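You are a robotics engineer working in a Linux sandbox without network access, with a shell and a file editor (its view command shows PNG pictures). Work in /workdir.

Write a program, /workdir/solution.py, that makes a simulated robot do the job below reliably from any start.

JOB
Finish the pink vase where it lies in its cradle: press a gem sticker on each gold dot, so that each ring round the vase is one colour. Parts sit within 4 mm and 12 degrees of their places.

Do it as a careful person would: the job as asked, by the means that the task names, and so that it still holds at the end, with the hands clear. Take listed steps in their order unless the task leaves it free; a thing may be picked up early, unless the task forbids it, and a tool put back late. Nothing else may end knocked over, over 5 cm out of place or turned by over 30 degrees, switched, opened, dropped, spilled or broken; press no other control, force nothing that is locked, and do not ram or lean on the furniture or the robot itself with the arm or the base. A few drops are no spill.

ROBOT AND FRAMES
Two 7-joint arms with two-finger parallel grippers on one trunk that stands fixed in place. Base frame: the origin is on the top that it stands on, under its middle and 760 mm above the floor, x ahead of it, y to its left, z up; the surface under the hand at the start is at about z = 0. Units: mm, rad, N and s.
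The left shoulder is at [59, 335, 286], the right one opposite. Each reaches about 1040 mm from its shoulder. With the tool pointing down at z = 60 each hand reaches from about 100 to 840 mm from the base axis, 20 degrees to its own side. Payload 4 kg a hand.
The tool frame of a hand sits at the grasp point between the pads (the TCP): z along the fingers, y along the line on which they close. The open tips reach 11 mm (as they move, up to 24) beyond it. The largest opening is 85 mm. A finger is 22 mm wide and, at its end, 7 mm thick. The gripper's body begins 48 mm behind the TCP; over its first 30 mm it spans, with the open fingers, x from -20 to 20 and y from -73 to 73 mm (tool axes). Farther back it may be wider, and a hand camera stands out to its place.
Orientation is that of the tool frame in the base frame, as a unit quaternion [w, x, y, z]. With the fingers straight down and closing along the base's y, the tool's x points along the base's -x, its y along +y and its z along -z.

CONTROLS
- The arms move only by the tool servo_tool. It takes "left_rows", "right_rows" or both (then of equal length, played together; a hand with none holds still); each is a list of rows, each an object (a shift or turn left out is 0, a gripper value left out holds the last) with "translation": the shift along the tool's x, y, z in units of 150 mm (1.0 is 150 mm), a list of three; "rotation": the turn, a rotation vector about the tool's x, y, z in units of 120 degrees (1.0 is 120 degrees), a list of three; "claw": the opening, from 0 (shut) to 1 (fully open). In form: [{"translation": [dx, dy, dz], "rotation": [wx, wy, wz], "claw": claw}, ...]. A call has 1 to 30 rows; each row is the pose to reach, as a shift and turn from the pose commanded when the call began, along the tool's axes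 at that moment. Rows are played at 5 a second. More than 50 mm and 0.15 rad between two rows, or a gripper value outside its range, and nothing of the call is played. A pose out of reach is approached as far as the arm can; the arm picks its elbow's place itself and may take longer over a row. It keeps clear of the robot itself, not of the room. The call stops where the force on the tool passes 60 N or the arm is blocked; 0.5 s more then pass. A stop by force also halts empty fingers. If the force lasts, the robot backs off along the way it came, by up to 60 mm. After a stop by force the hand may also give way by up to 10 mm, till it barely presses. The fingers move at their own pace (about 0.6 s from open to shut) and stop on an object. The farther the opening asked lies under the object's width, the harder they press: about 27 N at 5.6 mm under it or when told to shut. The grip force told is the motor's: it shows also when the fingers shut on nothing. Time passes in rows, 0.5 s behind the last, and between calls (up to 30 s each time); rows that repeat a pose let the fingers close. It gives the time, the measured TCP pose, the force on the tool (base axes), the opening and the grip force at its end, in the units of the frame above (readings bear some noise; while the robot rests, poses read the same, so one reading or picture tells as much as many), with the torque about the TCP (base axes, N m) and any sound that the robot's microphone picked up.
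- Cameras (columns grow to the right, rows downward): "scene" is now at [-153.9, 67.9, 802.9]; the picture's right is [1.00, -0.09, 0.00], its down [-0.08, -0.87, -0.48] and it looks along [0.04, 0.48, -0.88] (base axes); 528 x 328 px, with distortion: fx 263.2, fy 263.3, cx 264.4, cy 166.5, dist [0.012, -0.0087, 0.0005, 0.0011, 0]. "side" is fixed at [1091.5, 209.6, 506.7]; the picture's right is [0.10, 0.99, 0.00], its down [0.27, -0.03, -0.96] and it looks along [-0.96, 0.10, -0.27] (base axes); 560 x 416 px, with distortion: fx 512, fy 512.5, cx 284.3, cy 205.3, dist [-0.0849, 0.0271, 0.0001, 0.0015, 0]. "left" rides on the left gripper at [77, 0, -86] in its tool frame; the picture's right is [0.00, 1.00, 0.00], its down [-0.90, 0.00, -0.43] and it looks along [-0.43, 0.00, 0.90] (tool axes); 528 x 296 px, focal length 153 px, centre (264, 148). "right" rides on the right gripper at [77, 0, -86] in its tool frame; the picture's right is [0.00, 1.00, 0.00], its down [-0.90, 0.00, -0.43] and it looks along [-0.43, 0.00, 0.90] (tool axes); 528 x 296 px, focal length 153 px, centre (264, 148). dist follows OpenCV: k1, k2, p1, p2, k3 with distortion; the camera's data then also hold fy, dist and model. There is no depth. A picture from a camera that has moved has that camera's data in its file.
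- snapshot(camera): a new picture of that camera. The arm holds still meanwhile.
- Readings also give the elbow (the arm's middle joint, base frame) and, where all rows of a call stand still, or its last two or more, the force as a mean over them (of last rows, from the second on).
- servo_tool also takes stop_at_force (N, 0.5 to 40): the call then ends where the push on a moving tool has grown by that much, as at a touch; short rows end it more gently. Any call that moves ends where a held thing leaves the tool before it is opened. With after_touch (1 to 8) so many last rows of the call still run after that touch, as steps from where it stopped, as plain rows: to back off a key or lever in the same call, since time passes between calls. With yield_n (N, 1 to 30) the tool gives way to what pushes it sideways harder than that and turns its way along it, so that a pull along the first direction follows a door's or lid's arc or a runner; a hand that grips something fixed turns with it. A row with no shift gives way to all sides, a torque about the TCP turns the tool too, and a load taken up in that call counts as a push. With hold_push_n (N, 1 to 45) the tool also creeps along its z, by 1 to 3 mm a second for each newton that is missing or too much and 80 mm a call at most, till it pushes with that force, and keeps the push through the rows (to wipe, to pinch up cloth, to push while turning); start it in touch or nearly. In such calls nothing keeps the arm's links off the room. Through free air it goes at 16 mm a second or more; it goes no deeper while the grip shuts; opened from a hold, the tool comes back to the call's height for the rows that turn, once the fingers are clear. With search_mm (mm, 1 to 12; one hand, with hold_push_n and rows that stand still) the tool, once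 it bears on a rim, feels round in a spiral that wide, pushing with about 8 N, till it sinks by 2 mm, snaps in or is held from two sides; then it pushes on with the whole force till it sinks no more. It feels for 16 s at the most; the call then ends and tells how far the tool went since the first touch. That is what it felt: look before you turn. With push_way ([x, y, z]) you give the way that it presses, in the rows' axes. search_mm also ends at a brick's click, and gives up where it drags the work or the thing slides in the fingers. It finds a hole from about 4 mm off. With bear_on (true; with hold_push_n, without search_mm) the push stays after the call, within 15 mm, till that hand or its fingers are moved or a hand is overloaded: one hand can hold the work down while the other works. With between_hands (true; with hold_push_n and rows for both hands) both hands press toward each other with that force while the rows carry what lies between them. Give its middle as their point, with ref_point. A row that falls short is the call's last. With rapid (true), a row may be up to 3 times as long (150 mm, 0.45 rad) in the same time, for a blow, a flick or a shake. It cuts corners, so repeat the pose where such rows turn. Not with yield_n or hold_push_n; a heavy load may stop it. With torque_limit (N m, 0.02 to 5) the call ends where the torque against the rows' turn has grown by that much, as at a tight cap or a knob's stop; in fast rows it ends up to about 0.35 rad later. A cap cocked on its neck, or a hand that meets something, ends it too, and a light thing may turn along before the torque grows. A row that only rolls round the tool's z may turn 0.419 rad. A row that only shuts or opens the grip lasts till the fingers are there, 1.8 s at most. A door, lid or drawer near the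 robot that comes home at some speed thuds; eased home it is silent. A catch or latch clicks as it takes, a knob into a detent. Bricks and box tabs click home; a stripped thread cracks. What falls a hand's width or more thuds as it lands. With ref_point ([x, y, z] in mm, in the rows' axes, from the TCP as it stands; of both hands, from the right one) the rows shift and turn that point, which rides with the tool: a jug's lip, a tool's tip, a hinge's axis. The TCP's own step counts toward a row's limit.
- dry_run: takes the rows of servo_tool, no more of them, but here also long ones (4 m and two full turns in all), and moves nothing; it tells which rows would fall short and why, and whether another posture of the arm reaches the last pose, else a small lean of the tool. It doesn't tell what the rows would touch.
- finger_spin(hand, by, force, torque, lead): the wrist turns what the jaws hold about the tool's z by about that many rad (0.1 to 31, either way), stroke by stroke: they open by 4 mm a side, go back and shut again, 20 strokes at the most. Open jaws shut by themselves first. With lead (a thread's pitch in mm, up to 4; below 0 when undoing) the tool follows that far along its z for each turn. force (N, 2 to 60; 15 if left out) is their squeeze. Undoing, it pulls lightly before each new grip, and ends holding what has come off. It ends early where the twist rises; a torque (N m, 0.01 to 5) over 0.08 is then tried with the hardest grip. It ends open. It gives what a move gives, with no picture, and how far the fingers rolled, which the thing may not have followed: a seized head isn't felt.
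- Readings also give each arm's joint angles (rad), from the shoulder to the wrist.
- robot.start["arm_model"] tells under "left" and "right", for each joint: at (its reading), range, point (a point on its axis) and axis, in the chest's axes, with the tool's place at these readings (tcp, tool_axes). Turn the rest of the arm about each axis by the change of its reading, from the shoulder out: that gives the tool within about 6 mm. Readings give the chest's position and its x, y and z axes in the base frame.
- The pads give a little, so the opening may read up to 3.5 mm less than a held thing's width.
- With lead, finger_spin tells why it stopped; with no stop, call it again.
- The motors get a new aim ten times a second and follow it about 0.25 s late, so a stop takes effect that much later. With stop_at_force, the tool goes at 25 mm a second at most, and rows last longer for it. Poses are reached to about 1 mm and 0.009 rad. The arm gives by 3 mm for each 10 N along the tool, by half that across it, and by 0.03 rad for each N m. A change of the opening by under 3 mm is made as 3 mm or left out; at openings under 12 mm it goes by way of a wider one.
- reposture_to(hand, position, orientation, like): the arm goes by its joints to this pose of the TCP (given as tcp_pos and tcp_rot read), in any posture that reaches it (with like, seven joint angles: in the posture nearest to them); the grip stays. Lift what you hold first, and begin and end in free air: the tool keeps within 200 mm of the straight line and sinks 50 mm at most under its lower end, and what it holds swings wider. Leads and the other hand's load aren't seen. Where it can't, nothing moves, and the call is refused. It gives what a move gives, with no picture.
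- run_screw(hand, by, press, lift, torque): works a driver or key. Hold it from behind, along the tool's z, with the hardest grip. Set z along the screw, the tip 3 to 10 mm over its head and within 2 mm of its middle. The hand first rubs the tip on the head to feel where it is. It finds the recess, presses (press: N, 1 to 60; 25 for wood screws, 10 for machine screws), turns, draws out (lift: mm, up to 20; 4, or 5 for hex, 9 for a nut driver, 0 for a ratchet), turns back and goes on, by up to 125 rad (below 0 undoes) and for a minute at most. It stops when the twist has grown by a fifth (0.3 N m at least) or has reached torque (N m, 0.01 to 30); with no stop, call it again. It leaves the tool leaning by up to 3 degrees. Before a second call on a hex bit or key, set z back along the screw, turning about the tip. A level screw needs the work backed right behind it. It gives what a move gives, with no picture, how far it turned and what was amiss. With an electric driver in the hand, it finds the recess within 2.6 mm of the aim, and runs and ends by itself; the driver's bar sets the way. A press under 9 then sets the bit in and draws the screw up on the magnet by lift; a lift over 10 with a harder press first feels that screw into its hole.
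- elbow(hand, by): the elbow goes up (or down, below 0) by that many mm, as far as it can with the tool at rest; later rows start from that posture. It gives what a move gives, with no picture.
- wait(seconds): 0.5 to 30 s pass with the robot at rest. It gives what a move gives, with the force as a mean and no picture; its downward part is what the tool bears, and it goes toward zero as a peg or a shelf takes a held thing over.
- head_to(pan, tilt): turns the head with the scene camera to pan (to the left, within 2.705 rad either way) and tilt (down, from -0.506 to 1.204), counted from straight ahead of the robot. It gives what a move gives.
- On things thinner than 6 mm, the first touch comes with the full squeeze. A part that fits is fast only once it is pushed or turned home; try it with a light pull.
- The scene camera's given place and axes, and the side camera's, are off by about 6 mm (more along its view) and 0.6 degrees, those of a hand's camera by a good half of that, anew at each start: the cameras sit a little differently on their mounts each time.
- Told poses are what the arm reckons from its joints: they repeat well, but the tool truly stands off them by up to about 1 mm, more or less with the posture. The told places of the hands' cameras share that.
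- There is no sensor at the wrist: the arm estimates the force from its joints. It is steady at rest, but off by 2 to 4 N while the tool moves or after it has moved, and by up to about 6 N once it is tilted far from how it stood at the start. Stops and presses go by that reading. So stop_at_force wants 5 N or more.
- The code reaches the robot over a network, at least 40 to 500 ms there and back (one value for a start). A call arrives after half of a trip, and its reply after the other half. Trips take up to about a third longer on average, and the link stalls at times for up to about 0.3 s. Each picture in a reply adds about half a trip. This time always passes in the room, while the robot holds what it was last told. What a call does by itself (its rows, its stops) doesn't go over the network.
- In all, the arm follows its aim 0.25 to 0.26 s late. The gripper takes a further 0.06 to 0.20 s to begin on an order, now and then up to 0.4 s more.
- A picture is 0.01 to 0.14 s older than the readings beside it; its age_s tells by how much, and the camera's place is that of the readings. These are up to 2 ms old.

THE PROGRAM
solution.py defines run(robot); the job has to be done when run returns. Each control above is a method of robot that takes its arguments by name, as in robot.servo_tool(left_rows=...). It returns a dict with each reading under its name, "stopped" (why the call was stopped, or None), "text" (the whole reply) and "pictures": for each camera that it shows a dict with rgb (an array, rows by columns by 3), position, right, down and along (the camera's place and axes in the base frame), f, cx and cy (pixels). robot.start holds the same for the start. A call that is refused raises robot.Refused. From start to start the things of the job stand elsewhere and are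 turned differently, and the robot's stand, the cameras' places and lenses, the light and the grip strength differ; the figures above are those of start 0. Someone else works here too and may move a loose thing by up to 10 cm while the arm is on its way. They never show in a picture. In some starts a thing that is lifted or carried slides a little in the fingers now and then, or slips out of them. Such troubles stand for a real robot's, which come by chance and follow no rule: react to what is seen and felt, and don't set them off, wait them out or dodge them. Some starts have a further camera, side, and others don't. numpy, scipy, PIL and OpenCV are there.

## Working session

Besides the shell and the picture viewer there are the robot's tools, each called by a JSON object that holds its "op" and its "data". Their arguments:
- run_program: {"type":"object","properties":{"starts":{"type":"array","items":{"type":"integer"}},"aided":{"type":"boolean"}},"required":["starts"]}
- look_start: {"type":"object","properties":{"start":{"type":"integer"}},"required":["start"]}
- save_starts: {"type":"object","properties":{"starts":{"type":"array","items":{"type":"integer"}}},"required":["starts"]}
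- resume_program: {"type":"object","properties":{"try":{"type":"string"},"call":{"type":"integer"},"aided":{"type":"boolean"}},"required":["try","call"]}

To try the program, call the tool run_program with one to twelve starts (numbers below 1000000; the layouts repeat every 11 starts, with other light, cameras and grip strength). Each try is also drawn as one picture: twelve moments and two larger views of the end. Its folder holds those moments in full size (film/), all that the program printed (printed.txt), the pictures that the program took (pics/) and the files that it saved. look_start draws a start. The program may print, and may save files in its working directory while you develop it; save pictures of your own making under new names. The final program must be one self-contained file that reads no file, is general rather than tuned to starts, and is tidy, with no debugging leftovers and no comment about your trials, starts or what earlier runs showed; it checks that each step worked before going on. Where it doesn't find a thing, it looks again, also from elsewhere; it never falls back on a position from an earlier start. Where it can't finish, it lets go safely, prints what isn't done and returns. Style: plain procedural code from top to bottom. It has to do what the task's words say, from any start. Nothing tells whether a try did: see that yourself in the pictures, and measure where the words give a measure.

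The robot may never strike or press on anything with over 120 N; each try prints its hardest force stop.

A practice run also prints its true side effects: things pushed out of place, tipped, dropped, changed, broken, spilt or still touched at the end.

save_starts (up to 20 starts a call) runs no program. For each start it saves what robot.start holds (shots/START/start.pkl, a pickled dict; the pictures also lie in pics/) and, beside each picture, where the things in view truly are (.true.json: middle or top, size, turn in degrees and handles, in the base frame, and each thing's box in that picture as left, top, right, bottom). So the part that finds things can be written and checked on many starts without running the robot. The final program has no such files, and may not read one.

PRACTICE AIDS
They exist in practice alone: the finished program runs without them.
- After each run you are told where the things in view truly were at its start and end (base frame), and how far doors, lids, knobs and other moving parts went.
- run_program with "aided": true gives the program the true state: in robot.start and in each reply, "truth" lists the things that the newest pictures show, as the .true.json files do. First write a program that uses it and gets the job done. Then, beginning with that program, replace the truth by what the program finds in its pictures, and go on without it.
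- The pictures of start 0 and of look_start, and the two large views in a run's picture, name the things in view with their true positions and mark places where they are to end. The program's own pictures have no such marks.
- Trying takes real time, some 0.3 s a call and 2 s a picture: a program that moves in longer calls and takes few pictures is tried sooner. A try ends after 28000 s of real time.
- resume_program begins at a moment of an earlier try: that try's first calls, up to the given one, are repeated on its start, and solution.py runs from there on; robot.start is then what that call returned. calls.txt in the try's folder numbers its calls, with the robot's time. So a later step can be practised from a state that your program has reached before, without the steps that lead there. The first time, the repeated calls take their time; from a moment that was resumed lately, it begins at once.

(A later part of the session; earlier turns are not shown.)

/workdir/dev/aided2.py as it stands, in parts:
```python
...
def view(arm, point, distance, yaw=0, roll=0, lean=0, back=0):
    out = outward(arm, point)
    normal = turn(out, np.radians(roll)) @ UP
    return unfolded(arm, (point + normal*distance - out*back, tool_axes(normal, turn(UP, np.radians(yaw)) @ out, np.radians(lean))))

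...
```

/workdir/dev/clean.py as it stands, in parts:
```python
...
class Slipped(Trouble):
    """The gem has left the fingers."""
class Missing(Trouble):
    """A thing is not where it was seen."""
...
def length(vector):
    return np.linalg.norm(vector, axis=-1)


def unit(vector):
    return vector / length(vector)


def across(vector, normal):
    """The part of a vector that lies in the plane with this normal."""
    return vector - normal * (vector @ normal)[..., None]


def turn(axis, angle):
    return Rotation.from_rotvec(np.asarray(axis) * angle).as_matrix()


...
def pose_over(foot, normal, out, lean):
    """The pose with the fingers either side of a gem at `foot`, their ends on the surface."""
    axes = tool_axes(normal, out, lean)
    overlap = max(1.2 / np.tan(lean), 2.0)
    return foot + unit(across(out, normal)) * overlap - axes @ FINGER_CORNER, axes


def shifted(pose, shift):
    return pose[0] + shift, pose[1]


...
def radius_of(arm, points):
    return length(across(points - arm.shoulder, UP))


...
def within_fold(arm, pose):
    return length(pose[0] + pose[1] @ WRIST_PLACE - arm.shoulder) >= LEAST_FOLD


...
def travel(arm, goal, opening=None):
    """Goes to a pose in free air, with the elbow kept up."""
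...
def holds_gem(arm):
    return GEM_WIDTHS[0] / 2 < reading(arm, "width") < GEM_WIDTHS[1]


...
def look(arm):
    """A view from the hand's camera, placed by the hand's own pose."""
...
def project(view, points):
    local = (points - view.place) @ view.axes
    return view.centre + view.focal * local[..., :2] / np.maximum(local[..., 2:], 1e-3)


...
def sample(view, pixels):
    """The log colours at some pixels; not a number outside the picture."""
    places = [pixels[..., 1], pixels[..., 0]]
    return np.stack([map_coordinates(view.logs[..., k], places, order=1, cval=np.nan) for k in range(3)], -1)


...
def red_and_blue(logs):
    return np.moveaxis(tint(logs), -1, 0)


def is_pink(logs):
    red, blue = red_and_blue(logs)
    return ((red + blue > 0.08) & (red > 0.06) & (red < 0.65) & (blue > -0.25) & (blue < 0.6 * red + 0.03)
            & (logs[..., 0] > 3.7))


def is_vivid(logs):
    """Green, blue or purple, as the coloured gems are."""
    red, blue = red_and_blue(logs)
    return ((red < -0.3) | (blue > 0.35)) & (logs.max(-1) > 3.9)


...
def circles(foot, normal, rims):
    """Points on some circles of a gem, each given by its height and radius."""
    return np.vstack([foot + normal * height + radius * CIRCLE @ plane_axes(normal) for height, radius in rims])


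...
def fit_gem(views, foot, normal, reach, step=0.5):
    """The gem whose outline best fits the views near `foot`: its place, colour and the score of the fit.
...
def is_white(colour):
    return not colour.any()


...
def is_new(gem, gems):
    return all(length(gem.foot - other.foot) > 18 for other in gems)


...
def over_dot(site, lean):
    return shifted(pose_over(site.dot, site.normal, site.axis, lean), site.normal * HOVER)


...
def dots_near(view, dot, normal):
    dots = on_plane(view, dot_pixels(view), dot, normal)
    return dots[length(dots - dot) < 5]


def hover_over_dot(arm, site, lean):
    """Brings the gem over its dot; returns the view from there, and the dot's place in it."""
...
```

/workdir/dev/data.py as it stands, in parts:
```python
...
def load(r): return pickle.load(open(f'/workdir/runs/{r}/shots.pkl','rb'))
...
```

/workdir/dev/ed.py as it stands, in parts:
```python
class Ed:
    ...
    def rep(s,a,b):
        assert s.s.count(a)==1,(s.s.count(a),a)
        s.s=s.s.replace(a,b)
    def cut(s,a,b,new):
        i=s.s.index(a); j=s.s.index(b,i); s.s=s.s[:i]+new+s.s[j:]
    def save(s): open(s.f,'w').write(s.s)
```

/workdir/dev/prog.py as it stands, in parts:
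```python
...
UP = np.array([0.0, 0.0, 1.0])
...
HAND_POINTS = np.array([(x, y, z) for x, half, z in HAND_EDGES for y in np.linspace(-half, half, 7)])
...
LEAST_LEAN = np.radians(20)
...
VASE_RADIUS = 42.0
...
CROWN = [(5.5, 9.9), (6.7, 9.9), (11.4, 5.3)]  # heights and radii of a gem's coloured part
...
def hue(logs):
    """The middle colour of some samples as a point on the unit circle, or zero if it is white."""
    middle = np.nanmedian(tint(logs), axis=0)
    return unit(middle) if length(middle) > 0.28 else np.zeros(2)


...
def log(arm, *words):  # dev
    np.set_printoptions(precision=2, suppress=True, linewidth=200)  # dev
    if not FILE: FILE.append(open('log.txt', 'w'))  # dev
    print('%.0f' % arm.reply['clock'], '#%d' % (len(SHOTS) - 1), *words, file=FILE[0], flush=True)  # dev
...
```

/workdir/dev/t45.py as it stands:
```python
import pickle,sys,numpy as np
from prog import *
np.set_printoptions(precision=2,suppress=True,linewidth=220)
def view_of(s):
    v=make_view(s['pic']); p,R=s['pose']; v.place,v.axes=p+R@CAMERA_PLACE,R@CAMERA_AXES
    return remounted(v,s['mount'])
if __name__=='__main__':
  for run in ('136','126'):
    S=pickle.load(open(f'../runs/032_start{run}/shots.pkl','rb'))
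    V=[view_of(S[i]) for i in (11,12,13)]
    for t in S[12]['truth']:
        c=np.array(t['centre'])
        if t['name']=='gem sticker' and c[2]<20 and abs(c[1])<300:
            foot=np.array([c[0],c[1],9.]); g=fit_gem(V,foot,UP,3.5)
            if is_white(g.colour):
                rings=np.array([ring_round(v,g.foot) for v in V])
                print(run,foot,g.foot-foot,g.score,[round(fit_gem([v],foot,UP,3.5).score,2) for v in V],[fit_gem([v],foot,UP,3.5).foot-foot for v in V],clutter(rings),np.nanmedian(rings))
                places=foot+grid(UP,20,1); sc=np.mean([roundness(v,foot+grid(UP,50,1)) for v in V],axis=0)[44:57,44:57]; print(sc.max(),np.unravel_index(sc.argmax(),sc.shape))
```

View /workdir/dev/z1.png

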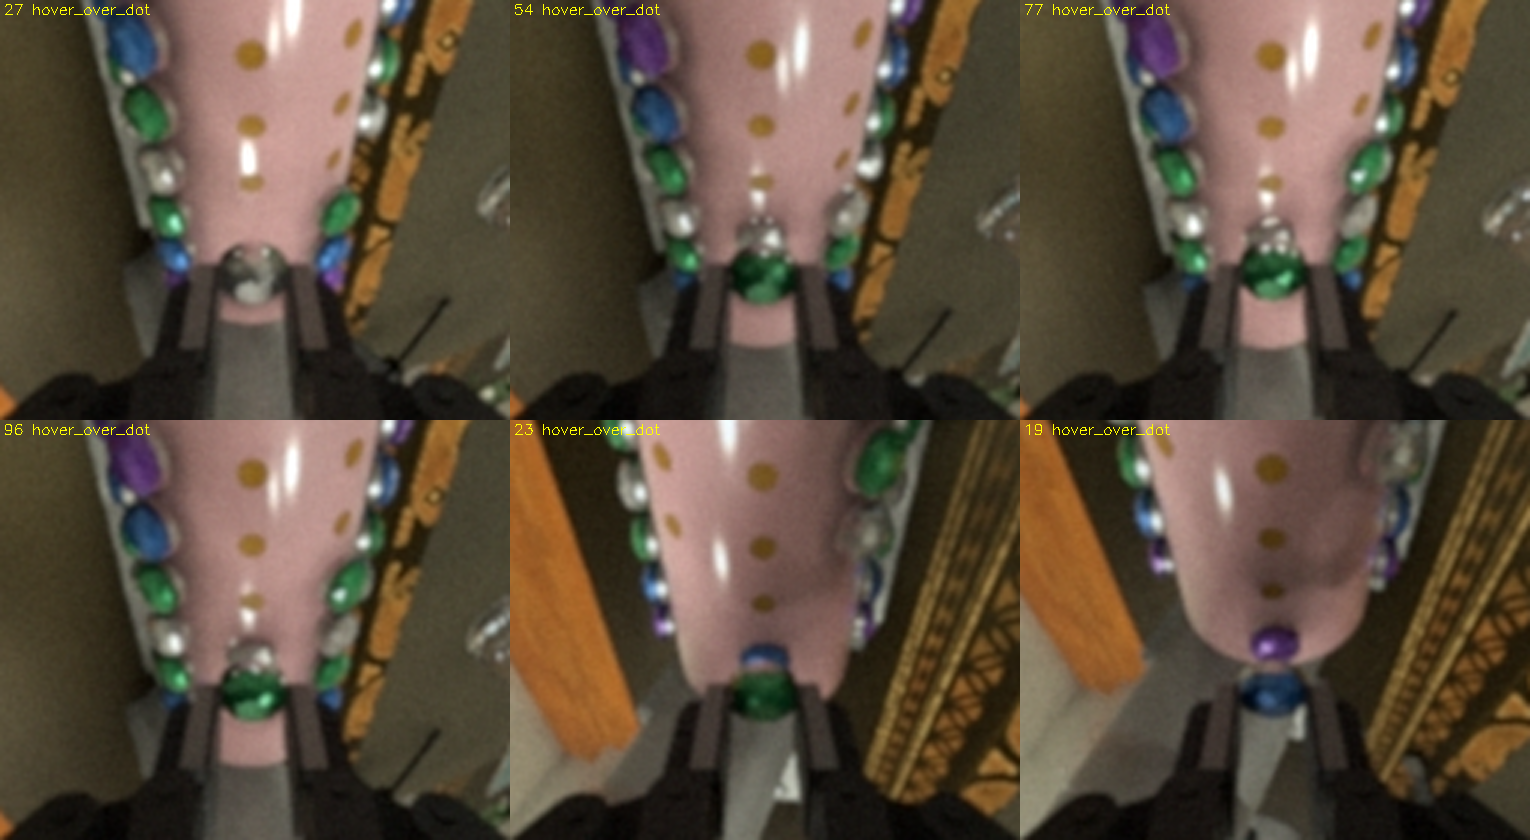

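View /workdir/dev/z.png

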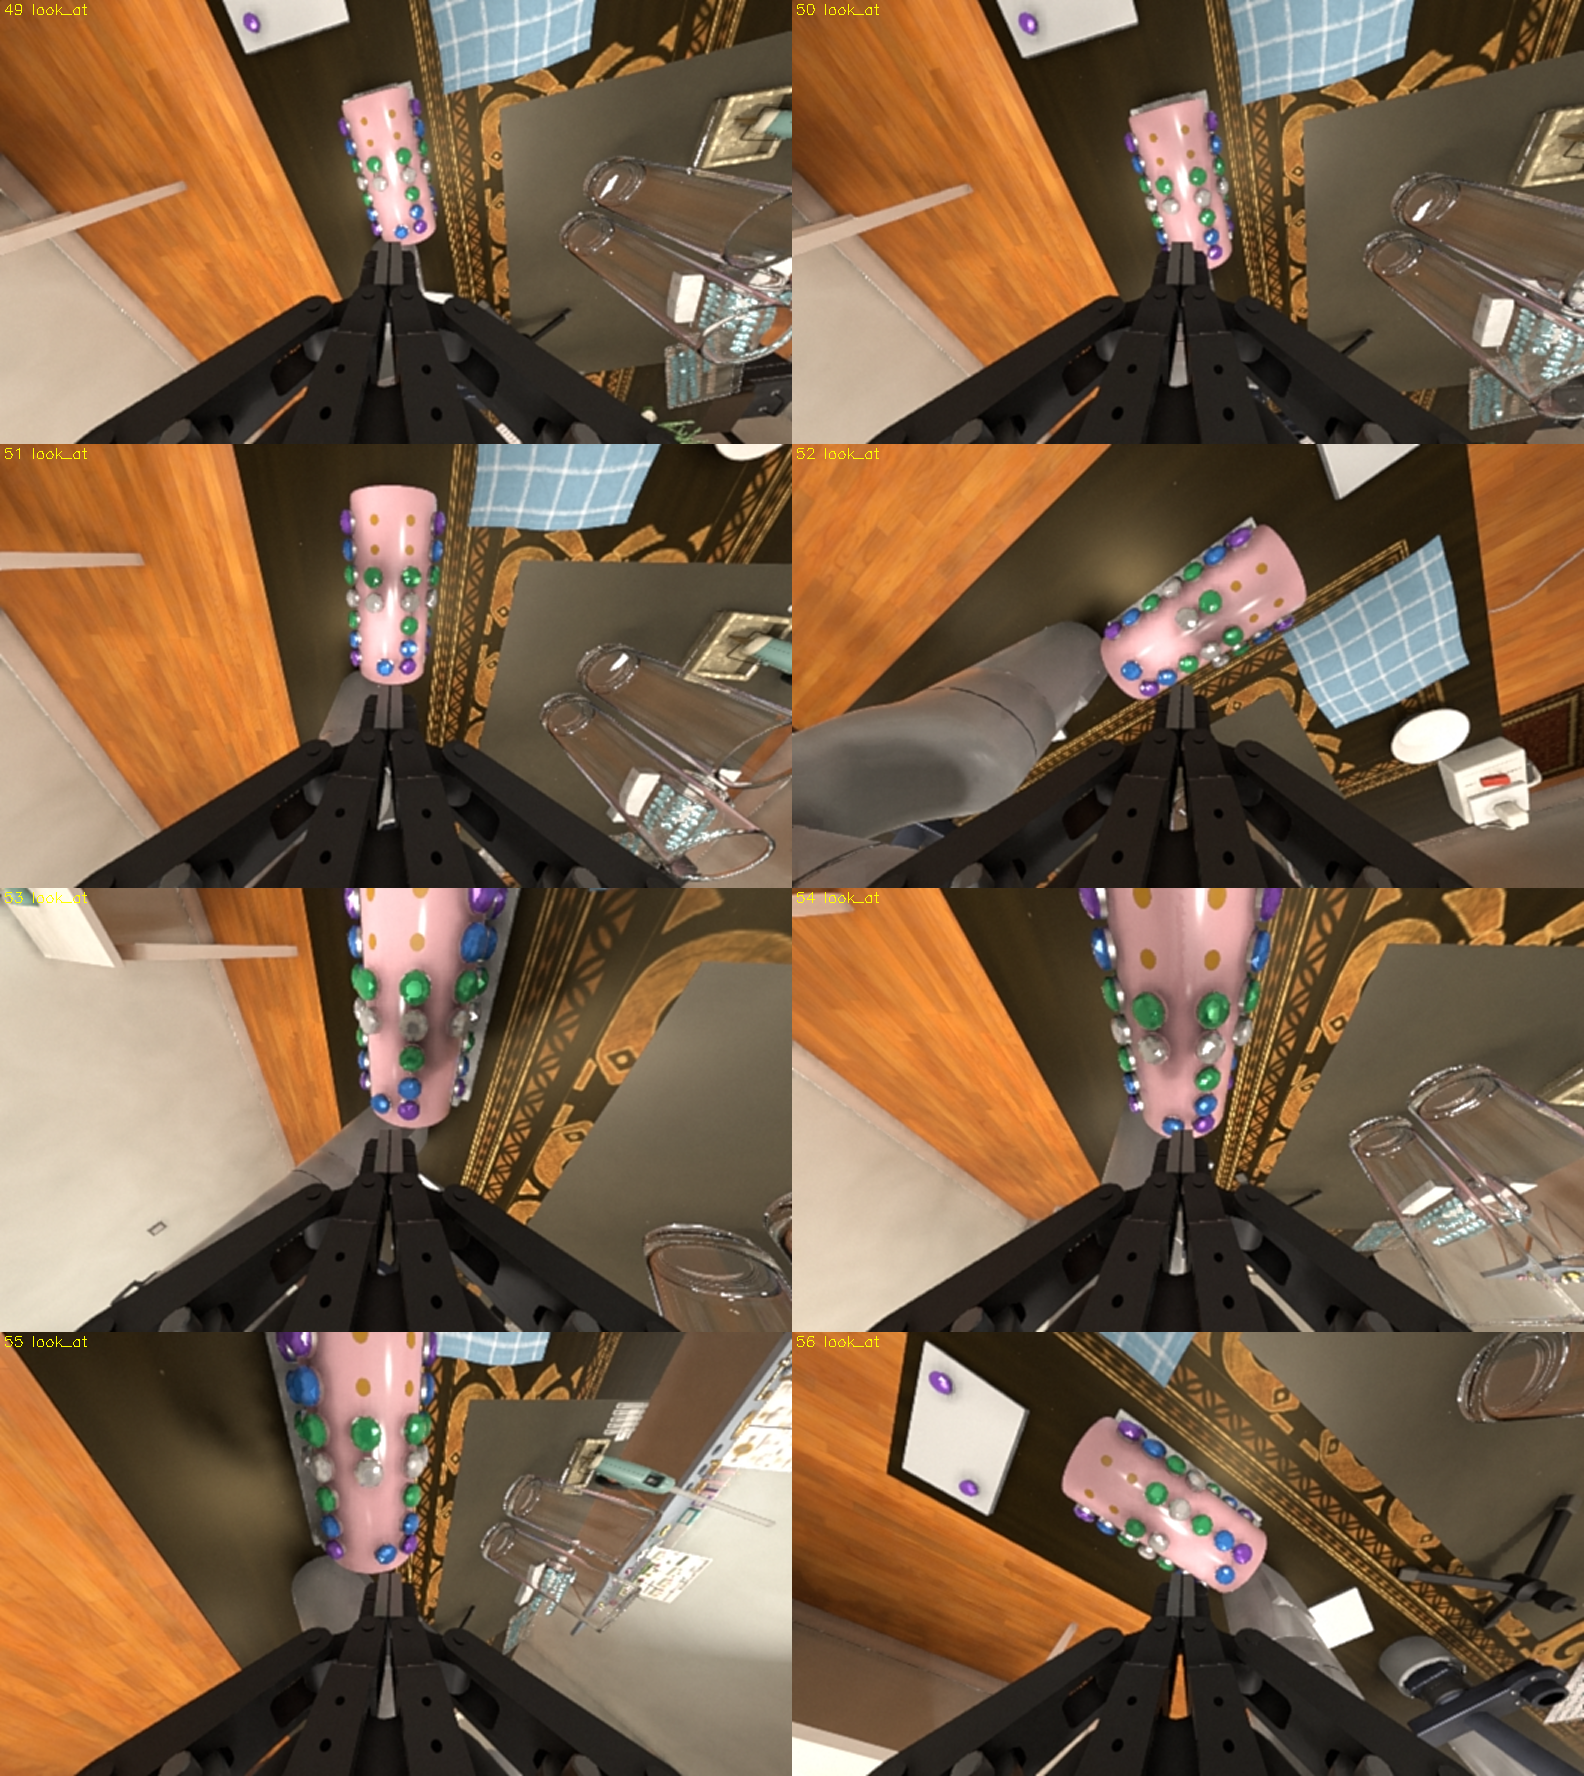

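```bash
cd /workdir/runs; for f in */log.txt; do if grep -q "TROUBLE" $f; then echo "== $f"; grep -B2 "TROUBLE" $f | grep -v "^--" | cut -c1-150 | head -4; fi; done 2>/dev/null | tail -150; ls | grep -c start
```

```text
== 022_start2/log.txt
425 in hand [ 0.3 -0.2 -0.5] 20.0 {'name': 'gem sticker', 'centre': [116.0, 578.0, 139.0], 'size': [20.0, 20.0, 11.0], 'yaw': 60.0, 'tilt': 23, 'foot_
433 TEXT ['stopped in row 2 (left hand): the held thing left the tool; the commanded pose is now the measured one']
433 TROUBLE the arm was stopped: stopped in row 2 (left hand): the held thing left the tool; the commanded pose is now the measured one [111.  578.4 1
== 022_start3/log.txt
396 top -1.2 5.1
398 END [-0.9 -1.   0.3]
398 TROUBLE a gem lies out of the hand's reach [ 45.4 505.3 158.5]
== 022_start5/log.txt
159 travel 20 miss 0.1 0.003 [-1.9  0.3  0.5  2.2 -0.2  1.1  1. ]
159 in hand [-179.     8.   201.1] 0.0 {'name': 'gem sticker', 'centre': [37.0, -212.0, 14.0], 'size': [20.0, 20.0, 11.0], 'yaw': 69.0, 'tilt': 0, 'fo
159 TROUBLE lost [ -24.5 -457.4  159.5]
== 031_start116/log.txt
365 #38 released h 1.1 slide 1.3 true [ 0.1  -0.14  0.41]
368 #39 done -0.0 -4.0 1.30 true [ 0.1  -0.14  0.41]
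368 #39 TROUBLE the gem did not stay on the vase
== 031_start117/log.txt
329 #32 released h -0.6 slide -1.4 true [ 0.17  1.35 -1.46]
333 #33 done -1.5 1.5 1.40 true [ 0.17  1.35 -1.46]
333 #33 TROUBLE the gem did not stay on the vase
== 031_start123/log.txt
379 #36 travel miss 0.1 [ 38. 713.  70.] [-1.3  0.8  0.6  1.7 -0.4  1.1  0.4]
379 #37 hover [ 1.5 -1.   0. ] [ 0.2 -0.3] 1.09 lean 20 true [ 0.49  0.8  -0.35]
379 #37 TROUBLE a gem is not where it was seen
596 #61 travel miss 0.4 [ 83. 147.  70.] [ 0.8  0.6 -0.6  2.4  0.2  0.6 -0.7]
== 031_start124/log.txt
326 #31 released h 0.9 slide 0.6 true [0.45 1.51 0.33]
329 #32 done 0.5 0.0 1.51 true [0.45 1.51 0.33]
329 #32 TROUBLE the gem did not stay on the vase
== 032_start126/log.txt
280 #29 travel miss 0.4 [  53. -162.   70.] [ 1.   0.5 -0.4  2.4  0.   0.6 -0.6]
280 #30 hover [ 1.03 -0.81  0.  ] [0. 0.] 0.54 lean 22 true [-3.1   0.84 -0.35]
280 #30 TROUBLE a gem is not where it was seen
== 032_start129/log.txt
630 #46 grip 19.7
634 #46 TEXT ['heard: thud', 'stopped in row 7 (right hand): the held thing left the tool; the commanded pose is now the measured one']
634 #46 TROUBLE the arm was stopped: stopped in row 7 (right hand): the held thing left the tool; the commanded pose is now the measured one
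== 032_start132/log.txt
632 #54 grip 20.0
638 #54 TEXT ['heard: thud', 'stopped in row 23 (left hand): the held thing left the tool; the commanded pose is now the measured one']
638 #54 TROUBLE the arm was stopped: stopped in row 23 (left hand): the held thing left the tool; the commanded pose is now the measured one
698 #65 GEM [126.54 366.21   0.  ] [ 69.69 575.58 102.72]
== 032_start135/log.txt
395 #39 settle 0.0 0.0 0.1
397 #39 grip 0.0
399 #39 TROUBLE the gem could not be taken again
== 032_start136/log.txt
312 #31 push 3.0:8.3 3.9 8.5 1.0:8.4
313 #31 TEXT ['stopped in row 3 (right hand): the held thing left the tool; the commanded pose is now the measured one']
313 #31 TROUBLE the arm was stopped: stopped in row 3 (right hand): the held thing left the tool; the commanded pose is now the measured one
== 033_start128/log.txt
1047 #117 GEM [295.77 365.67   0.  ] [101.81 504.85 102.61]
1055 #117 TEXT ['stops so far: 1, the hardest at 60 N', 'stopped in row 12 (left hand): the force on the tool passed its limit at 60 N (the readings a
1055 #117 TROUBLE the arm was stopped: stopped in row 12 (left hand): the force on the tool passed its limit at 60 N (the readings are from after the 
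1122 #131 GEM [295.87 365.75   0.  ] [101.76 504.96 102.95]
== 034_start146/log.txt
274 #26 travel miss 0.7 [ 46. 507. 159.] [-1.8  0.3  0.3  2.2 -0.3  1.1  0.7]
274 #27 dot
274 #27 TROUBLE a dot is not where it was seen
549 #53 travel miss 0.6 [ 46. 531. 159.] [-1.7  0.4  0.3  2.2 -0.3  1.2  0.7]
== 034_start148/log.txt
529 #48 low to [ 134. -404.   60.] [-0.5  0.6  0.4  2.5 -0.3  0.7  0.4]
533 #48 TEXT ['stopped in row 17 (right hand): the held thing left the tool; the commanded pose is now the measured one']
533 #48 TROUBLE the arm was stopped: stopped in row 17 (right hand): the held thing left the tool; the commanded pose is now the measured one
120
```

```bash
cd /workdir/runs; grep -v "travel\|settle\|push\|site" 034_start152/log.txt | cut -c1-150 | head -130
```

```text
8 #-1 POSTURE [ 0.48  0.26  1.11  1.46 -0.23  1.57 -2.53]
54 #7 POSTURE [-0.97 -0.46  0.45  1.91  0.19  1.64 -1.13]
59 #7 rough [  14.9  -499.76  106.  ] [ 0.01 -1.   -0.  ]
59 #7 fine [  14.91 -499.76   64.26] [-0. -1.  0.] BA 11 [6, 6, 6, 6, 6, 5, 6, 6, 6, 6, 6] rms 0.15 [ 2.12 -1.83  5.92] [-0.44 -0.04  0.17] [261.52 16
59 #7 spot [  71.12 -754.17   16.  ]
72 #10 gem [ 123.05 -720.49    9.  ] [0.5  0.87] 2.85 2.94
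72 #10 gem [  28.75 -770.73    9.  ] [0.48 0.88] 2.84 2.90
72 #10 gem [  75.96 -770.68    9.  ] [-0.87 -0.49] 2.85 2.88
72 #10 gem [ 122.99 -770.67    9.  ] [-0.87 -0.48] 2.86 2.85
72 #10 gem [  28.67 -720.33    9.  ] [-0.86 -0.52] 2.70 2.81
72 #10 gem [  75.66 -720.7     9.  ] [0. 0.] 0.97 1.07
72 #10 spot [  80.39 -200.44   16.  ]
103 #13 gem [  26.5  -173.26    9.  ] [-0.78  0.63] 2.75 2.82
103 #13 gem [ 108.48 -219.72    9.  ] [0.51 0.86] 2.82 2.78
103 #13 gem [  67.48 -196.34    9.  ] [-0.77  0.63] 2.75 2.77
103 #13 gem [ 133.13 -176.05    9.  ] [-0.79  0.62] 2.69 2.67
103 #13 spot [ 123.05 -720.49    9.  ]
142 #16 gem [ 122.97 -720.31    9.  ] [0.49 0.87] 2.88 2.96
142 #16 gem [  28.35 -720.27    9.  ] [-0.87 -0.5 ] 2.81 2.89
142 #16 gem [  28.61 -770.57    9.  ] [0.49 0.87] 2.82 2.89
142 #16 gem [ 122.96 -770.44    9.  ] [-0.87 -0.5 ] 2.85 2.88
142 #16 gem [  75.71 -770.58    9.  ] [-0.88 -0.47] 2.75 2.83
142 #16 gem [  76.02 -720.62    9.  ] [0. 0.] 1.02 1.13
142 #16 spot [  26.5  -173.26    9.  ]
175 #19 gem [ 108.59 -219.76    9.  ] [0.49 0.87] 2.92 2.95
175 #19 gem [  67.48 -196.48    9.  ] [-0.78  0.63] 2.79 2.81
175 #19 gem [ 133.27 -176.19    9.  ] [-0.78  0.62] 2.67 2.72
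175 #19 gem [  26.7  -173.29    9.  ] [-0.77  0.64] 2.73 2.71
175 #19 gem [  91.9 -152.8    9. ] [0. 0.] 0.86 0.92
175 #19 GEM [ 123.05 -720.49    9.  ] [  -1.05 -433.92  102.97]
191 #19 TEXT ['right hand out of reach, approached as far as the arm can: row 1 (row 1: joint 1 at its end (1 is at the shoulder); short by 15.0 mm an
194 #19 POSTURE [-2.65 -0.51 -1.08  1.84 -0.05  1.95  0.81]
204 #20 hover [ 0.11 -0.07  0.  ] [0.5  0.86] 2.80 lean 20 true [-0.23  0.4  -0.35]
218 #20 grip 19.5
222 #20 low to [  92. -660.   82.] [-1.6  0.6 -0.   1.9 -0.   1.   0.1]
226 #21 dot [ 0.   -0.06  0.  ]
242 #21 held 0.6 prior 0.0
248 #22 released h 0.9 slide -0.1 true [0.14 0.03 0.04]
253 #23 done -0.4 -0.0 2.75 true [0.14 0.03 0.04]
253 #23 GEM [  26.5  -173.26    9.  ] [  -1.08 -457.72  103.2 ]
268 #24 hover [-0.42  0.24  0.  ] [-0.78  0.63] 2.53 lean 26 true [ 0.    0.08 -0.35]
286 #24 grip 19.5
294 #24 low to [ 137. -401.   60.] [-0.5  0.6  0.4  2.4 -0.3  0.7  0.4]
300 #25 dot [-0.39 -0.53 -0.16]
318 #25 held 1.3 prior 0.0
324 #26 released h -0.5 slide -0.2 true [-0.44 -1.24  0.2 ]
328 #27 done -0.4 -1.1 2.60 true [-0.44 -1.24  0.2 ]
328 #27 GEM [  75.96 -770.68    9.  ] [  -1.17 -481.3   102.91]
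334 #28 hover [ 0.47 -0.35  0.  ] [-0.89 -0.47] 2.81 lean 20 true [-0.43 -0.05 -0.35]
348 #28 grip 20.1
352 #28 low to [  38. -661.   98.] [-1.3  0.7  0.7  1.9 -0.5  1.2  0.7]
356 #29 dot [ 0.15 -0.13  0.06]
372 #29 held -0.2 prior 0.0
378 #30 released h 0.8 slide 0.2 true [ 0.12 -0.42  0.05]
383 #31 done -0.1 -0.3 2.79 true [ 0.12 -0.42  0.05]
383 #31 GEM [  75.66 -720.7     9.  ] [  31.01 -505.03  103.06]
388 #32 hover [0.87 0.37 0.  ] [0. 0.] 0.93 lean 20 true [-0.56  0.65 -0.35]
407 #32 grip 20.1
410 #32 low to [  70. -657.   90.] [-1.   0.7  0.8  1.9 -0.4  1.1  0.4]
416 #33 dot [-0.24  0.21  0.1 ]
433 #33 held 1.4 prior 0.0
439 #34 released h 0.3 slide -0.3 true [ 0.21 -0.83 -0.03]
443 #35 done 0.2 -0.2 1.49 true [ 0.21 -0.83 -0.03]
443 #35 GEM [  91.9 -152.8    9. ] [  -1.27 -504.96  102.82]
454 #36 hover [-0.49 -0.76  0.  ] [0. 0.] 0.87 lean 20 true [-0.29  0.76 -0.35]
466 #36 grip 20.1
474 #36 low to [ 136. -402.   60.] [-0.7  0.6  0.1  2.4 -0.   0.7  0.1]
479 #37 dot [0.24 0.23 0.1 ]
495 #37 held -0.4 prior 0.0
501 #38 released h 1.0 slide -4.8 true [-5.23  2.3   0.18]
506 #39 grip 19.1
510 #40 dot [0.31 0.11 0.13]
526 #40 held 0.7 prior -1.0
532 #41 released h 0.9 slide -0.4 true [0.08 2.15 0.09]
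537 #42 done -0.3 0.2 1.65 true [0.08 2.15 0.09]
537 #42 GEM [ 122.99 -770.67    9.  ] [  30.94 -528.63  102.88]
542 #43 hover [0.68 0.19 0.  ] [-0.88 -0.48] 2.77 lean 20 true [ 0.26  0.56 -0.35]
561 #43 grip 19.5
565 #43 low to [  92. -662.  105.] [-1.   0.6  0.5  1.8 -0.2  1.1  0.1]
568 #44 dot [-0.07  0.73  0.03]
584 #44 held -0.2 prior 0.0
590 #45 released h 1.3 slide -0.2 true [ 0.   -0.91  0.16]
594 #46 done -0.3 -1.8 2.69 true [ 0.   -0.91  0.16]
594 #46 GEM [  28.67 -720.33    9.  ] [  -1.35 -528.53  103.04]
599 #47 hover [ 0.75 -0.5   0.  ] [-0.87 -0.49] 2.81 lean 20 true [ 0.59  0.12 -0.35]
613 #47 grip 20.1
617 #47 low to [  11. -658.   93.] [-1.5  0.7  0.5  1.9 -0.3  1.1  0.5]
620 #48 dot [ 0.23 -0.12  0.1 ]
636 #48 held 0.2 prior 0.0
643 #49 released h 0.1 slide -0.7 true [ 0.12 -1.64 -0.13]
647 #50 done -0.2 -1.1 2.74 true [ 0.12 -1.64 -0.13]
647 #50 GEM [  67.48 -196.34    9.  ] [  30.86 -552.24  103.05]
658 #51 hover [0.01 0.09 0.  ] [-0.78  0.63] 2.58 lean 26 true [ 0.54 -0.06 -0.35]
671 #51 grip 20.1
678 #51 low to [ 141. -397.   60.] [-0.8  0.6 -0.1  2.4  0.1  0.7 -0.1]
683 #52 dot [-0.2   0.71  0.08]
699 #52 held 0.1 prior 0.0
705 #53 released h 1.5 slide 4.9 true [ 4.74  0.44 -0.26]
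710 #54 grip 19.1
714 #55 dot [-0.25  0.28  0.1 ]
728 #55 held 1.5 prior 0.0
734 #56 released h 1.6 slide 0.5 true [ 0.33 -0.97  0.04]
738 #57 done 0.2 -1.7 2.65 true [ 0.33 -0.97  0.04]
738 #57 GEM [ 133.13 -176.05    9.  ] [  -1.43 -552.22  103.09]
748 #58 hover [-0.3  -0.25  0.  ] [-0.75  0.66] 2.52 lean 20 true [-0.03  0.34 -0.35]
761 #58 grip 20.1
768 #58 low to [ 134. -404.   60.] [-0.9  0.6 -0.2  2.4  0.1  0.7 -0.2]
774 #59 dot [-0.03  0.48 -0.01]
790 #59 held 0.7 prior 0.0
796 #60 released h 0.2 slide -0.2 true [-0.46  0.27  0.17]
800 #61 done -0.1 -0.2 2.59 true [-0.46  0.27  0.17]
800 #61 GEM [  28.75 -770.73    9.  ] [  30.76 -575.67  103.11]
805 #62 hover [ 0.79 -0.03  0.  ] [0.5  0.86] 2.75 lean 20 true [ 0.47  0.2  -0.35]
824 #62 grip 20.1
828 #62 low to [  43. -664.  116.] [-1.3  0.6  0.3  1.8  0.   1.1 -0.1]
830 #63 dot [ 0.23  0.42 -0.09]
846 #63 held 1.3 prior 0.0
853 #64 released h 1.4 slide 4.7 true [5.33 0.71 0.1 ]
858 #65 grip 19.1
862 #66 dot [ 0.21  0.37 -0.09]
878 #66 held 1.2 prior 0.0
884 #67 released h 1.2 slide -0.1 true [-0.04 -0.31  0.03]
888 #68 done 0.2 -0.6 2.53 true [-0.04 -0.31  0.03]
888 #68 GEM [ 108.48 -219.72    9.  ] [  -1.44 -575.67  103.19]
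898 #69 hover [-0.17 -0.11  0.  ] [0.51 0.86] 2.59 lean 26 true [ 0.62  0.63 -0.35]
911 #69 grip 20.1
917 #69 low to [ 137. -402.   60.] [-0.9  0.6 -0.2  2.4  0.1  0.7 -0.2]
923 #70 dot [ 0.23 -0.03  0.09]
940 #70 held 1.8 prior 0.0
947 #71 released h 0.5 slide -4.9 true [-5.24  0.32 -0.25]
```

```bash
cd /workdir/dev; cat ed.py; cat t54.py | head -40; grep -n "533\.\|53[0-9]\.[0-9]" ../runs/034_start148/calls.txt | head; head -3 ../runs/034_start148/calls.txt
```

```text
class Ed:
    def __init__(s,f='/workdir/dev/prog.py'): s.f=f; s.s=open(f).read()
    def rep(s,a,b):
        assert s.s.count(a)==1,(s.s.count(a),a)
        s.s=s.s.replace(a,b)
    def cut(s,a,b,new):
        i=s.s.index(a); j=s.s.index(b,i); s.s=s.s[:i]+new+s.s[j:]
    def save(s): open(s.f,'w').write(s.s)
import pickle,glob,json,numpy as np,cv2,prog as P
from t45 import view_of
np.set_printoptions(precision=0,suppress=True,linewidth=220)
E=[];H=[]
for d in sorted(glob.glob('../runs/03[123]_*')):
    n=int(d.split('start')[1]); sg=1 if n%11 in(0,2,3,6,7,10) else -1
    top=np.array([85. if sg>0 else 15,505*sg,106])
    f=sorted(glob.glob(d+'/pics/*_scene.json'))[1]; c=json.load(open(f)); c['rgb']=cv2.imread(f[:-4]+'png')[...,::-1]
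    v=P.vases_in(P.make_view(c)); H.append(P.length(v[0][0]-top) if v else 999)
    S=pickle.load(open(d+'/shots.pkl','rb'))
    for i,s in enumerate(S):
        p,R=s['pose']
        if s['tag']=='look_at' and p[2]>250 and R[2,2]<-0.97 and np.hypot(*(p-top)[:2])<45 and abs(p[2]-256)<5 and abs(p[1]-top[1])<18:
            v=view_of(s); c=P.vases_in(v)
            if not c: print(d,i,'none'); continue
            t,patch=c[0]; pl=P.on_plane(v,P.pixels_of(patch),P.UP*(P.VASE_TOP-15),P.UP)
            (x,y),sd,a=cv2.minAreaRect(pl[:,:2].astype(np.float32)); a=(a+90*(sd[1]>sd[0]))%180-90
            E.append((x-top[0],(y-top[1])*sg,a,max(sd),min(sd)))
            if abs(a)>4 or abs(y-top[1])>14: print(d[8:],i,np.array(E[-1]))
E=np.array(E); print(len(E),E.mean(0),E.min(0),E.max(0)); print('head',np.sort(H)[-8:])
for n in range(20):
    st=pickle.load(open(f'../shots/{n}/start.pkl','rb')); sg=1 if n%11 in(0,2,3,6,7,10) else -1
    v=P.vases_in(P.make_view(st['pictures']['scene'])); print(round(P.length(v[0][0]-[85. if sg>0 else 15,505*sg,106])),end=' ')
340:340 532.9 s servo_tool
341:341 534.2 s servo_tool
342:342 535.2 s servo_tool
343:343 537.7 s servo_tool
835:835 1530.0 s servo_tool
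836:836 1530.2 s snapshot
837:837 1533.4 s servo_tool
838:838 1533.6 s snapshot
839:839 1537.1 s servo_tool
840:840 1537.3 s snapshot
1 0.1 s snapshot
2 1.9 s servo_tool
3 7.0 s servo_tool
```

```bash
cd /workdir/dev; cat > e42.py <<'EOF'
from ed import Ed
e=Ed()
e.rep('''BASE_RADIUS = 50.0
''','''FINGER_POINTS = np.array([(x, y, z) for x in np.linspace(-11, 11, 9) for y in (-21, -18, -14, 14, 18, 21)
                          for z in (12, 16, 20, 24)])  # on the opened fingers
BASE_RADIUS = 50.0
''')
e.rep('''LEAST_LEAN = np.radians(20)
''','''LEANS = np.radians(np.arange(20, 39, 2))  # how far the wrist may lean with a gem
''')
e.rep('''    for lean in np.arange(LEAST_LEAN, 2 * LEAST_LEAN, np.radians(2)):
''','''    for lean in LEANS:
''')
e.rep('''# ---------------------------------------------------------------- moving
''','''def gap_to_gem(gem, points):
    height, radius = (points - gem.foot) @ gem.normal, length(across(points - gem.foot, gem.normal))
    (rim_height, rim), (top, _) = CROWN[1:]
    return np.max([radius - rim, (radius - rim + height - rim_height) * 0.7, height - top], axis=0).min()


def plan_grasp_on_vase(arm, vase, gem, others):
    """The side and lean with which the fingers fit between a gem on the vase and the others."""
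    options = []
    for yaw in np.radians(np.arange(-105, 106, 15)):
        out = turn(gem.normal, yaw) @ vase.axis
        for lean in LEANS:
            place, axes = pose_over(gem.foot, gem.normal, out, lean)
            hand = place + HAND_POINTS @ axes.T
            if within_fold(arm, (place, axes)) and radius_of(arm, hand).min() > BASE_RADIUS + 6 and axes[2, 2] < -0.5:
                gap = min([gap_to_gem(other, place + FINGER_POINTS @ axes.T) for other in others] + [2.0])
                if gap > -1:
                    options.append((lean + 0.1 * abs(yaw) - gap, out, lean))
    if not options:
        raise Missing("a gem lies on the vase where the hand cannot take it")
    return min(options, key=lambda option: option[0])[1:]


# ---------------------------------------------------------------- moving
''')
e.rep('''    return SimpleNamespace(top=centre + UP * VASE_RADIUS, axis=axis, sites=sites)''',
'''    return SimpleNamespace(top=centre + UP * VASE_RADIUS, axis=axis, sites=sites, views=views)''')
e.rep('''    return SimpleNamespace(foot=foot, colour=hue(facets[vivid] if vivid.mean() > 0.02 else facets), score=scores.max())''',
'''    colour = hue(facets[vivid] if vivid.mean() > 0.02 else facets)
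    return SimpleNamespace(foot=foot, normal=normal, colour=colour, score=scores.max())''')
e.rep('''def survey_spot(arm, vase, spot):''','''def fit_on_vase(vase, point, reach, step):
    """The gem that best fits the views of the vase, on its wall near a point."""
    radial = across(point - vase.top + UP * VASE_RADIUS, vase.axis)
    normal = unit(radial)
    foot = point - radial + normal * VASE_RADIUS
    facing = sorted(vase.views, key=lambda view: unit(foot - view.place) @ normal)
    return fit_gem(facing[:3], foot, normal, reach, step)


def gems_on(vase):
    """The gems on the upper half of the vase."""
    rough = [fit_on_vase(vase, vase.top + vase.axis * along + (turn(vase.axis, angle) @ UP - UP) * VASE_RADIUS, 7.5, 1.5)
             for along in np.arange(-96, 97, 12) for angle in np.radians(np.arange(-75, 76, 15))]
    gems = []
    for gem in sorted(rough, key=lambda gem: gem.score, reverse=True):
        if gem.score > 0.7 and is_new(gem, gems):
            gems.append(fit_on_vase(vase, gem.foot, 3, 0.5))
    return gems


def survey_spot(arm, vase, spot):''')
e.cut('def hover_over_dot(arm, site, lean):','def offset_in_hand','''def hover_over_dot(arm, site, lean):
    """Brings the gem over its dot; returns the view from there, and the dot's place.

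    Where glare hides the dot, it is looked for from higher up.
    """
    views = []
    for rise in (0, 20, 45):
        travel(arm, shifted(over_dot(site, lean), site.normal * rise))
        if not holds_gem(arm):
            raise Slipped("the gem is no longer in the fingers")
        views.append(look(arm))
        dots = dots_near(views[-1], site.dot, site.normal)
        log(arm, 'dot', *[d - site.dot for d in dots])  # dev
        if len(dots):
            return views[0], dots[0]
    raise Missing("a dot is not where it was seen")


''')
e.save()
EOF
python e42.py; sed -n 1,25p t45.py
cat > t55.py <<'EOF'
import pickle,glob,re,sys,time,numpy as np,prog as P
from t45 import view_of
from types import SimpleNamespace as NS
np.set_printoptions(precision=1,suppress=True,linewidth=220)
def surveys(d):
    S=pickle.load(open(d+'/shots.pkl','rb'))
    for l in open(d+'/log.txt'):
        m=re.match(r'\d+ #(\d+) fine \[(.*?)\] \[(.*?)\]',l)
        if m and S[int(m[1])]['mount'].any():
            i=int(m[1]); c=np.array(m[2].split(),float); a=P.unit(np.array(m[3].split(),float))
            T={tuple(t['centre']):t for s in S[i-5:i+1] for t in s['truth'] or [] if t['name']=='gem sticker' and t['centre'][2]>60}
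            yield i,NS(top=c+P.UP*42,axis=a,views=[view_of(s) for s in S[i-5:i+1]]),np.array(list(T)).reshape(-1,3)
if __name__=='__main__':
  for d in sys.argv[1:]:
    for i,v,T in list(surveys(d))[:2]:
        t=time.time(); G=P.gems_on(v); t=time.time()-t
        print(d[8:],i,'%.1fs'%t,len(T))
        for g in G:
            c=g.foot+g.normal*5.35; k=P.length(T-c).argmin()
            ang=np.degrees(np.arccos(g.normal[2]))
            print('   ',g.foot,'%3.0f'%ang,g.colour,'%.2f'%g.score,(c-T[k]) if P.length(c-T[k])<10 else '')
EOF
python t55.py ../runs/034_start148 | head -40
```

```text
import pickle,sys,numpy as np
from prog import *
np.set_printoptions(precision=2,suppress=True,linewidth=220)
def view_of(s):
    v=make_view(s['pic']); p,R=s['pose']; v.place,v.axes=p+R@CAMERA_PLACE,R@CAMERA_AXES
    return remounted(v,s['mount'])
if __name__=='__main__':
  for run in ('136','126'):
    S=pickle.load(open(f'../runs/032_start{run}/shots.pkl','rb'))
    V=[view_of(S[i]) for i in (11,12,13)]
    for t in S[12]['truth']:
        c=np.array(t['centre'])
        if t['name']=='gem sticker' and c[2]<20 and abs(c[1])<300:
            foot=np.array([c[0],c[1],9.]); g=fit_gem(V,foot,UP,3.5)
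            if is_white(g.colour):
                rings=np.array([ring_round(v,g.foot) for v in V])
                print(run,foot,g.foot-foot,g.score,[round(fit_gem([v],foot,UP,3.5).score,2) for v in V],[fit_gem([v],foot,UP,3.5).foot-foot for v in V],clutter(rings),np.nanmedian(rings))
                places=foot+grid(UP,20,1); sc=np.mean([roundness(v,foot+grid(UP,50,1)) for v in V],axis=0)[44:57,44:57]; print(sc.max(),np.unravel_index(sc.argmax(),sc.shape))
034_start148 56 2.3s 8
    [  -2.  -481.7  102.7]  21 [-0.8 -0.5] 2.80 [ 0.   0.3 -0.3]
    [  30.7 -528.3  102.6]  22 [-0.8 -0.5] 2.78 [-0.3 -0.3 -0.5]
    [  -1.9 -528.7  102.6]  22 [-0.9 -0.5] 2.80 [-0.9  0.3 -0.4]
    [  -1.7 -434.6  103. ]  22 [0.6 0.8] 2.75 [0.3 0.4 1. ]
    [  52.9 -481.3   79.5]  68 [-0.8 -0.6] 2.70 
    [  21.6 -434.   105.1]  10 [-0.8  0.6] 2.73 [ 0.5  1.1 -0.6]
    [  -1.9 -455.9  102.9]  21 [-0.7  0.7] 2.66 [ 0.2  1.1 -0.1]
    [  53.2 -528.9   80. ]  67 [-0.8 -0.6] 2.64 
    [  53.1 -433.7   77.9]  70 [0.6 0.8] 2.58 
    [ -24.1 -528.4   80.5]  67 [-0.8 -0.6] 2.59 
    [  53.1 -457.2   78.3]  70 [-0.7  0.7] 2.55 
    [ -24.3 -552.    79.7]  68 [-0.7  0.7] 2.46 
    [  53.4 -552.2   80.2]  67 [-0.8  0.7] 2.49 
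    [ -23.7 -575.4   80.6]  67 [0.5 0.8] 2.10 
    [  53.2 -576.1   81.1]  67 [0.6 0.8] 2.13 
    [ -27.8 -445.3   71. ]  79 [0.6 0.8] 1.85 
    [ -27.1 -482.1   72.8]  77 [-0.8 -0.7] 1.69 
    [  55.  -499.4   73.8]  76 [0. 0.] 1.53 
    [ -24.  -505.1   81.4]  66 [0. 0.] 1.46 
    [  -1.8 -505.1  102.7]  23 [0. 0.] 1.43 [ 0.2  0.8 -0.3]
    [ -26.  -463.2   77.4]  69 [0.5 0.9] 1.53 
    [  32.2 -509.   101.9]  28 [0. 0.] 1.08 [ 1.6 -5.  -1.4]
    [ -28.2 -422.5   70.2]  80 [ 0.4 -0.9] 1.31 
    [ -11.5 -403.6   97.9]  36 [ 0.4 -0.9] 1.16 
    [ -16.2 -540.7   92.5]  47 [-0.8 -0.6] 1.15 
    [  10.9 -517.3  105.8]   3 [0. 0.] 1.14 
    [  18.9 -402.9  105.5]   9 [0. 0.] 0.89 
    [  46.  -495.3   91.2]  51 [-0.7 -0.7] 0.96 
    [ -26.8 -587.4   67.8]  83 [0.5 0.9] 1.06 
    [  54.4 -406.6   71.9]  79 [0. 0.] 0.97 
    [  18.5 -541.7  105.8]   2 [0. 0.] 0.71 
    [  41.6 -553.4   96.2]  37 [ 1. -0.] 0.83 
    [ -16.1 -587.5   92.1]  47 [0. 0.] 0.82 
    [  24.5 -563.4  104.7]  15 [0. 0.] 0.80 
    [  37.8 -402.5   97.9]  38 [0. 0.] 0.83 
    [  44.6 -588.1   93.7]  44 [ 1.  -0.1] 0.79 
    [  15.4 -453.1  105.9]   5 [0. 0.] 1.06 
034_start148 97 1.7s 11
    [  -1.8 -481.7  102.8]  21 [-0.8 -0.5] 2.83 [-0.8  0.3 -0.3]
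```

```bash
cd /workdir/dev; cat > t56.py <<'EOF'
import pickle,glob,sys,numpy as np,prog as P
from t55 import surveys
out=[]
for d in sorted(glob.glob('../runs/03[234]_*')):
    for i,v,T in list(surveys(d))[:1]:
        out.append((d[8:],i,v,T))
for d,i,v,T in out:
    for w in v.views: w.logs=w.logs.astype(np.float32)
pickle.dump(out,open('final_surveys.pkl','wb'))
print(len(out))
EOF
python t56.py; cat > t57.py <<'EOF'
import pickle,numpy as np,prog as P,cv2
np.set_printoptions(precision=2,suppress=True,linewidth=220)
D=pickle.load(open('final_surveys.pkl','rb'))
R=[]
for d,i,v,T in D:
    G=P.gems_on(v)
    for g in G:
        if g.normal[2]<0.55: continue
        c=g.foot+g.normal*5.35; e=P.length(T-c).min()
        V=sorted(v.views,key=lambda w:P.unit(g.foot-w.place)@g.normal)[:3]
        f=np.vstack([P.sample(w,P.project(w,P.circles(g.foot,g.normal,P.FACETS))) for w in V])
        R.append((e,g.score,P.is_pink(f).mean(),np.nanmedian(P.red_and_blue(f)[0]),P.is_white(g.colour),P.is_vivid(f).mean()))
R=np.array(R,float); np.save('t57.npy',R)
for name,m in (('true col',(R[:,0]<7)&(R[:,4]==0)&(R[:,5]>.3)),('true white',(R[:,0]<7)&(R[:,5]<=.3)),('false',R[:,0]>=7)):
    print(name,m.sum()); print(np.percentile(R[m],[0,2,10,50,90,98,100],axis=0))
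EOF
python t57.py
```

```text
35
true col 286
[[ 0.08  1.99  0.   -0.83  0.    0.43]
 [ 0.19  2.17  0.   -0.8   0.    0.56]
 [ 0.46  2.37  0.   -0.71  0.    0.68]
 [ 0.88  2.72  0.   -0.45  0.    0.83]
 [ 1.69  2.86  0.01  0.47  0.    0.96]
 [ 2.67  2.89  0.04  0.53  0.    0.99]
 [ 5.51  2.9   0.09  0.55  0.    1.  ]]
true white 63
[[ 0.23  1.08  0.   -0.03  1.    0.  ]
 [ 0.31  1.21  0.   -0.02  1.    0.  ]
 [ 0.56  1.28  0.02  0.01  1.    0.  ]
 [ 1.17  1.43  0.08  0.06  1.    0.  ]
 [ 1.97  1.6   0.2   0.09  1.    0.  ]
 [ 3.5   1.67  0.25  0.11  1.    0.  ]
 [ 5.41  1.73  0.34  0.13  1.    0.  ]]
false 493
[[ 11.55   0.53   0.    -0.22   0.     0.  ]
 [ 17.7    0.69   0.     0.04   0.     0.  ]
 [ 18.87   0.76   0.     0.1    0.     0.  ]
 [ 24.8    1.06   0.75   0.24   1.     0.  ]
 [ 55.49   1.37   0.98   0.3    1.     0.03]
 [ 83.43   1.51   1.     0.33   1.     0.2 ]
 [122.3    2.07   1.     0.35   1.     0.49]]
```

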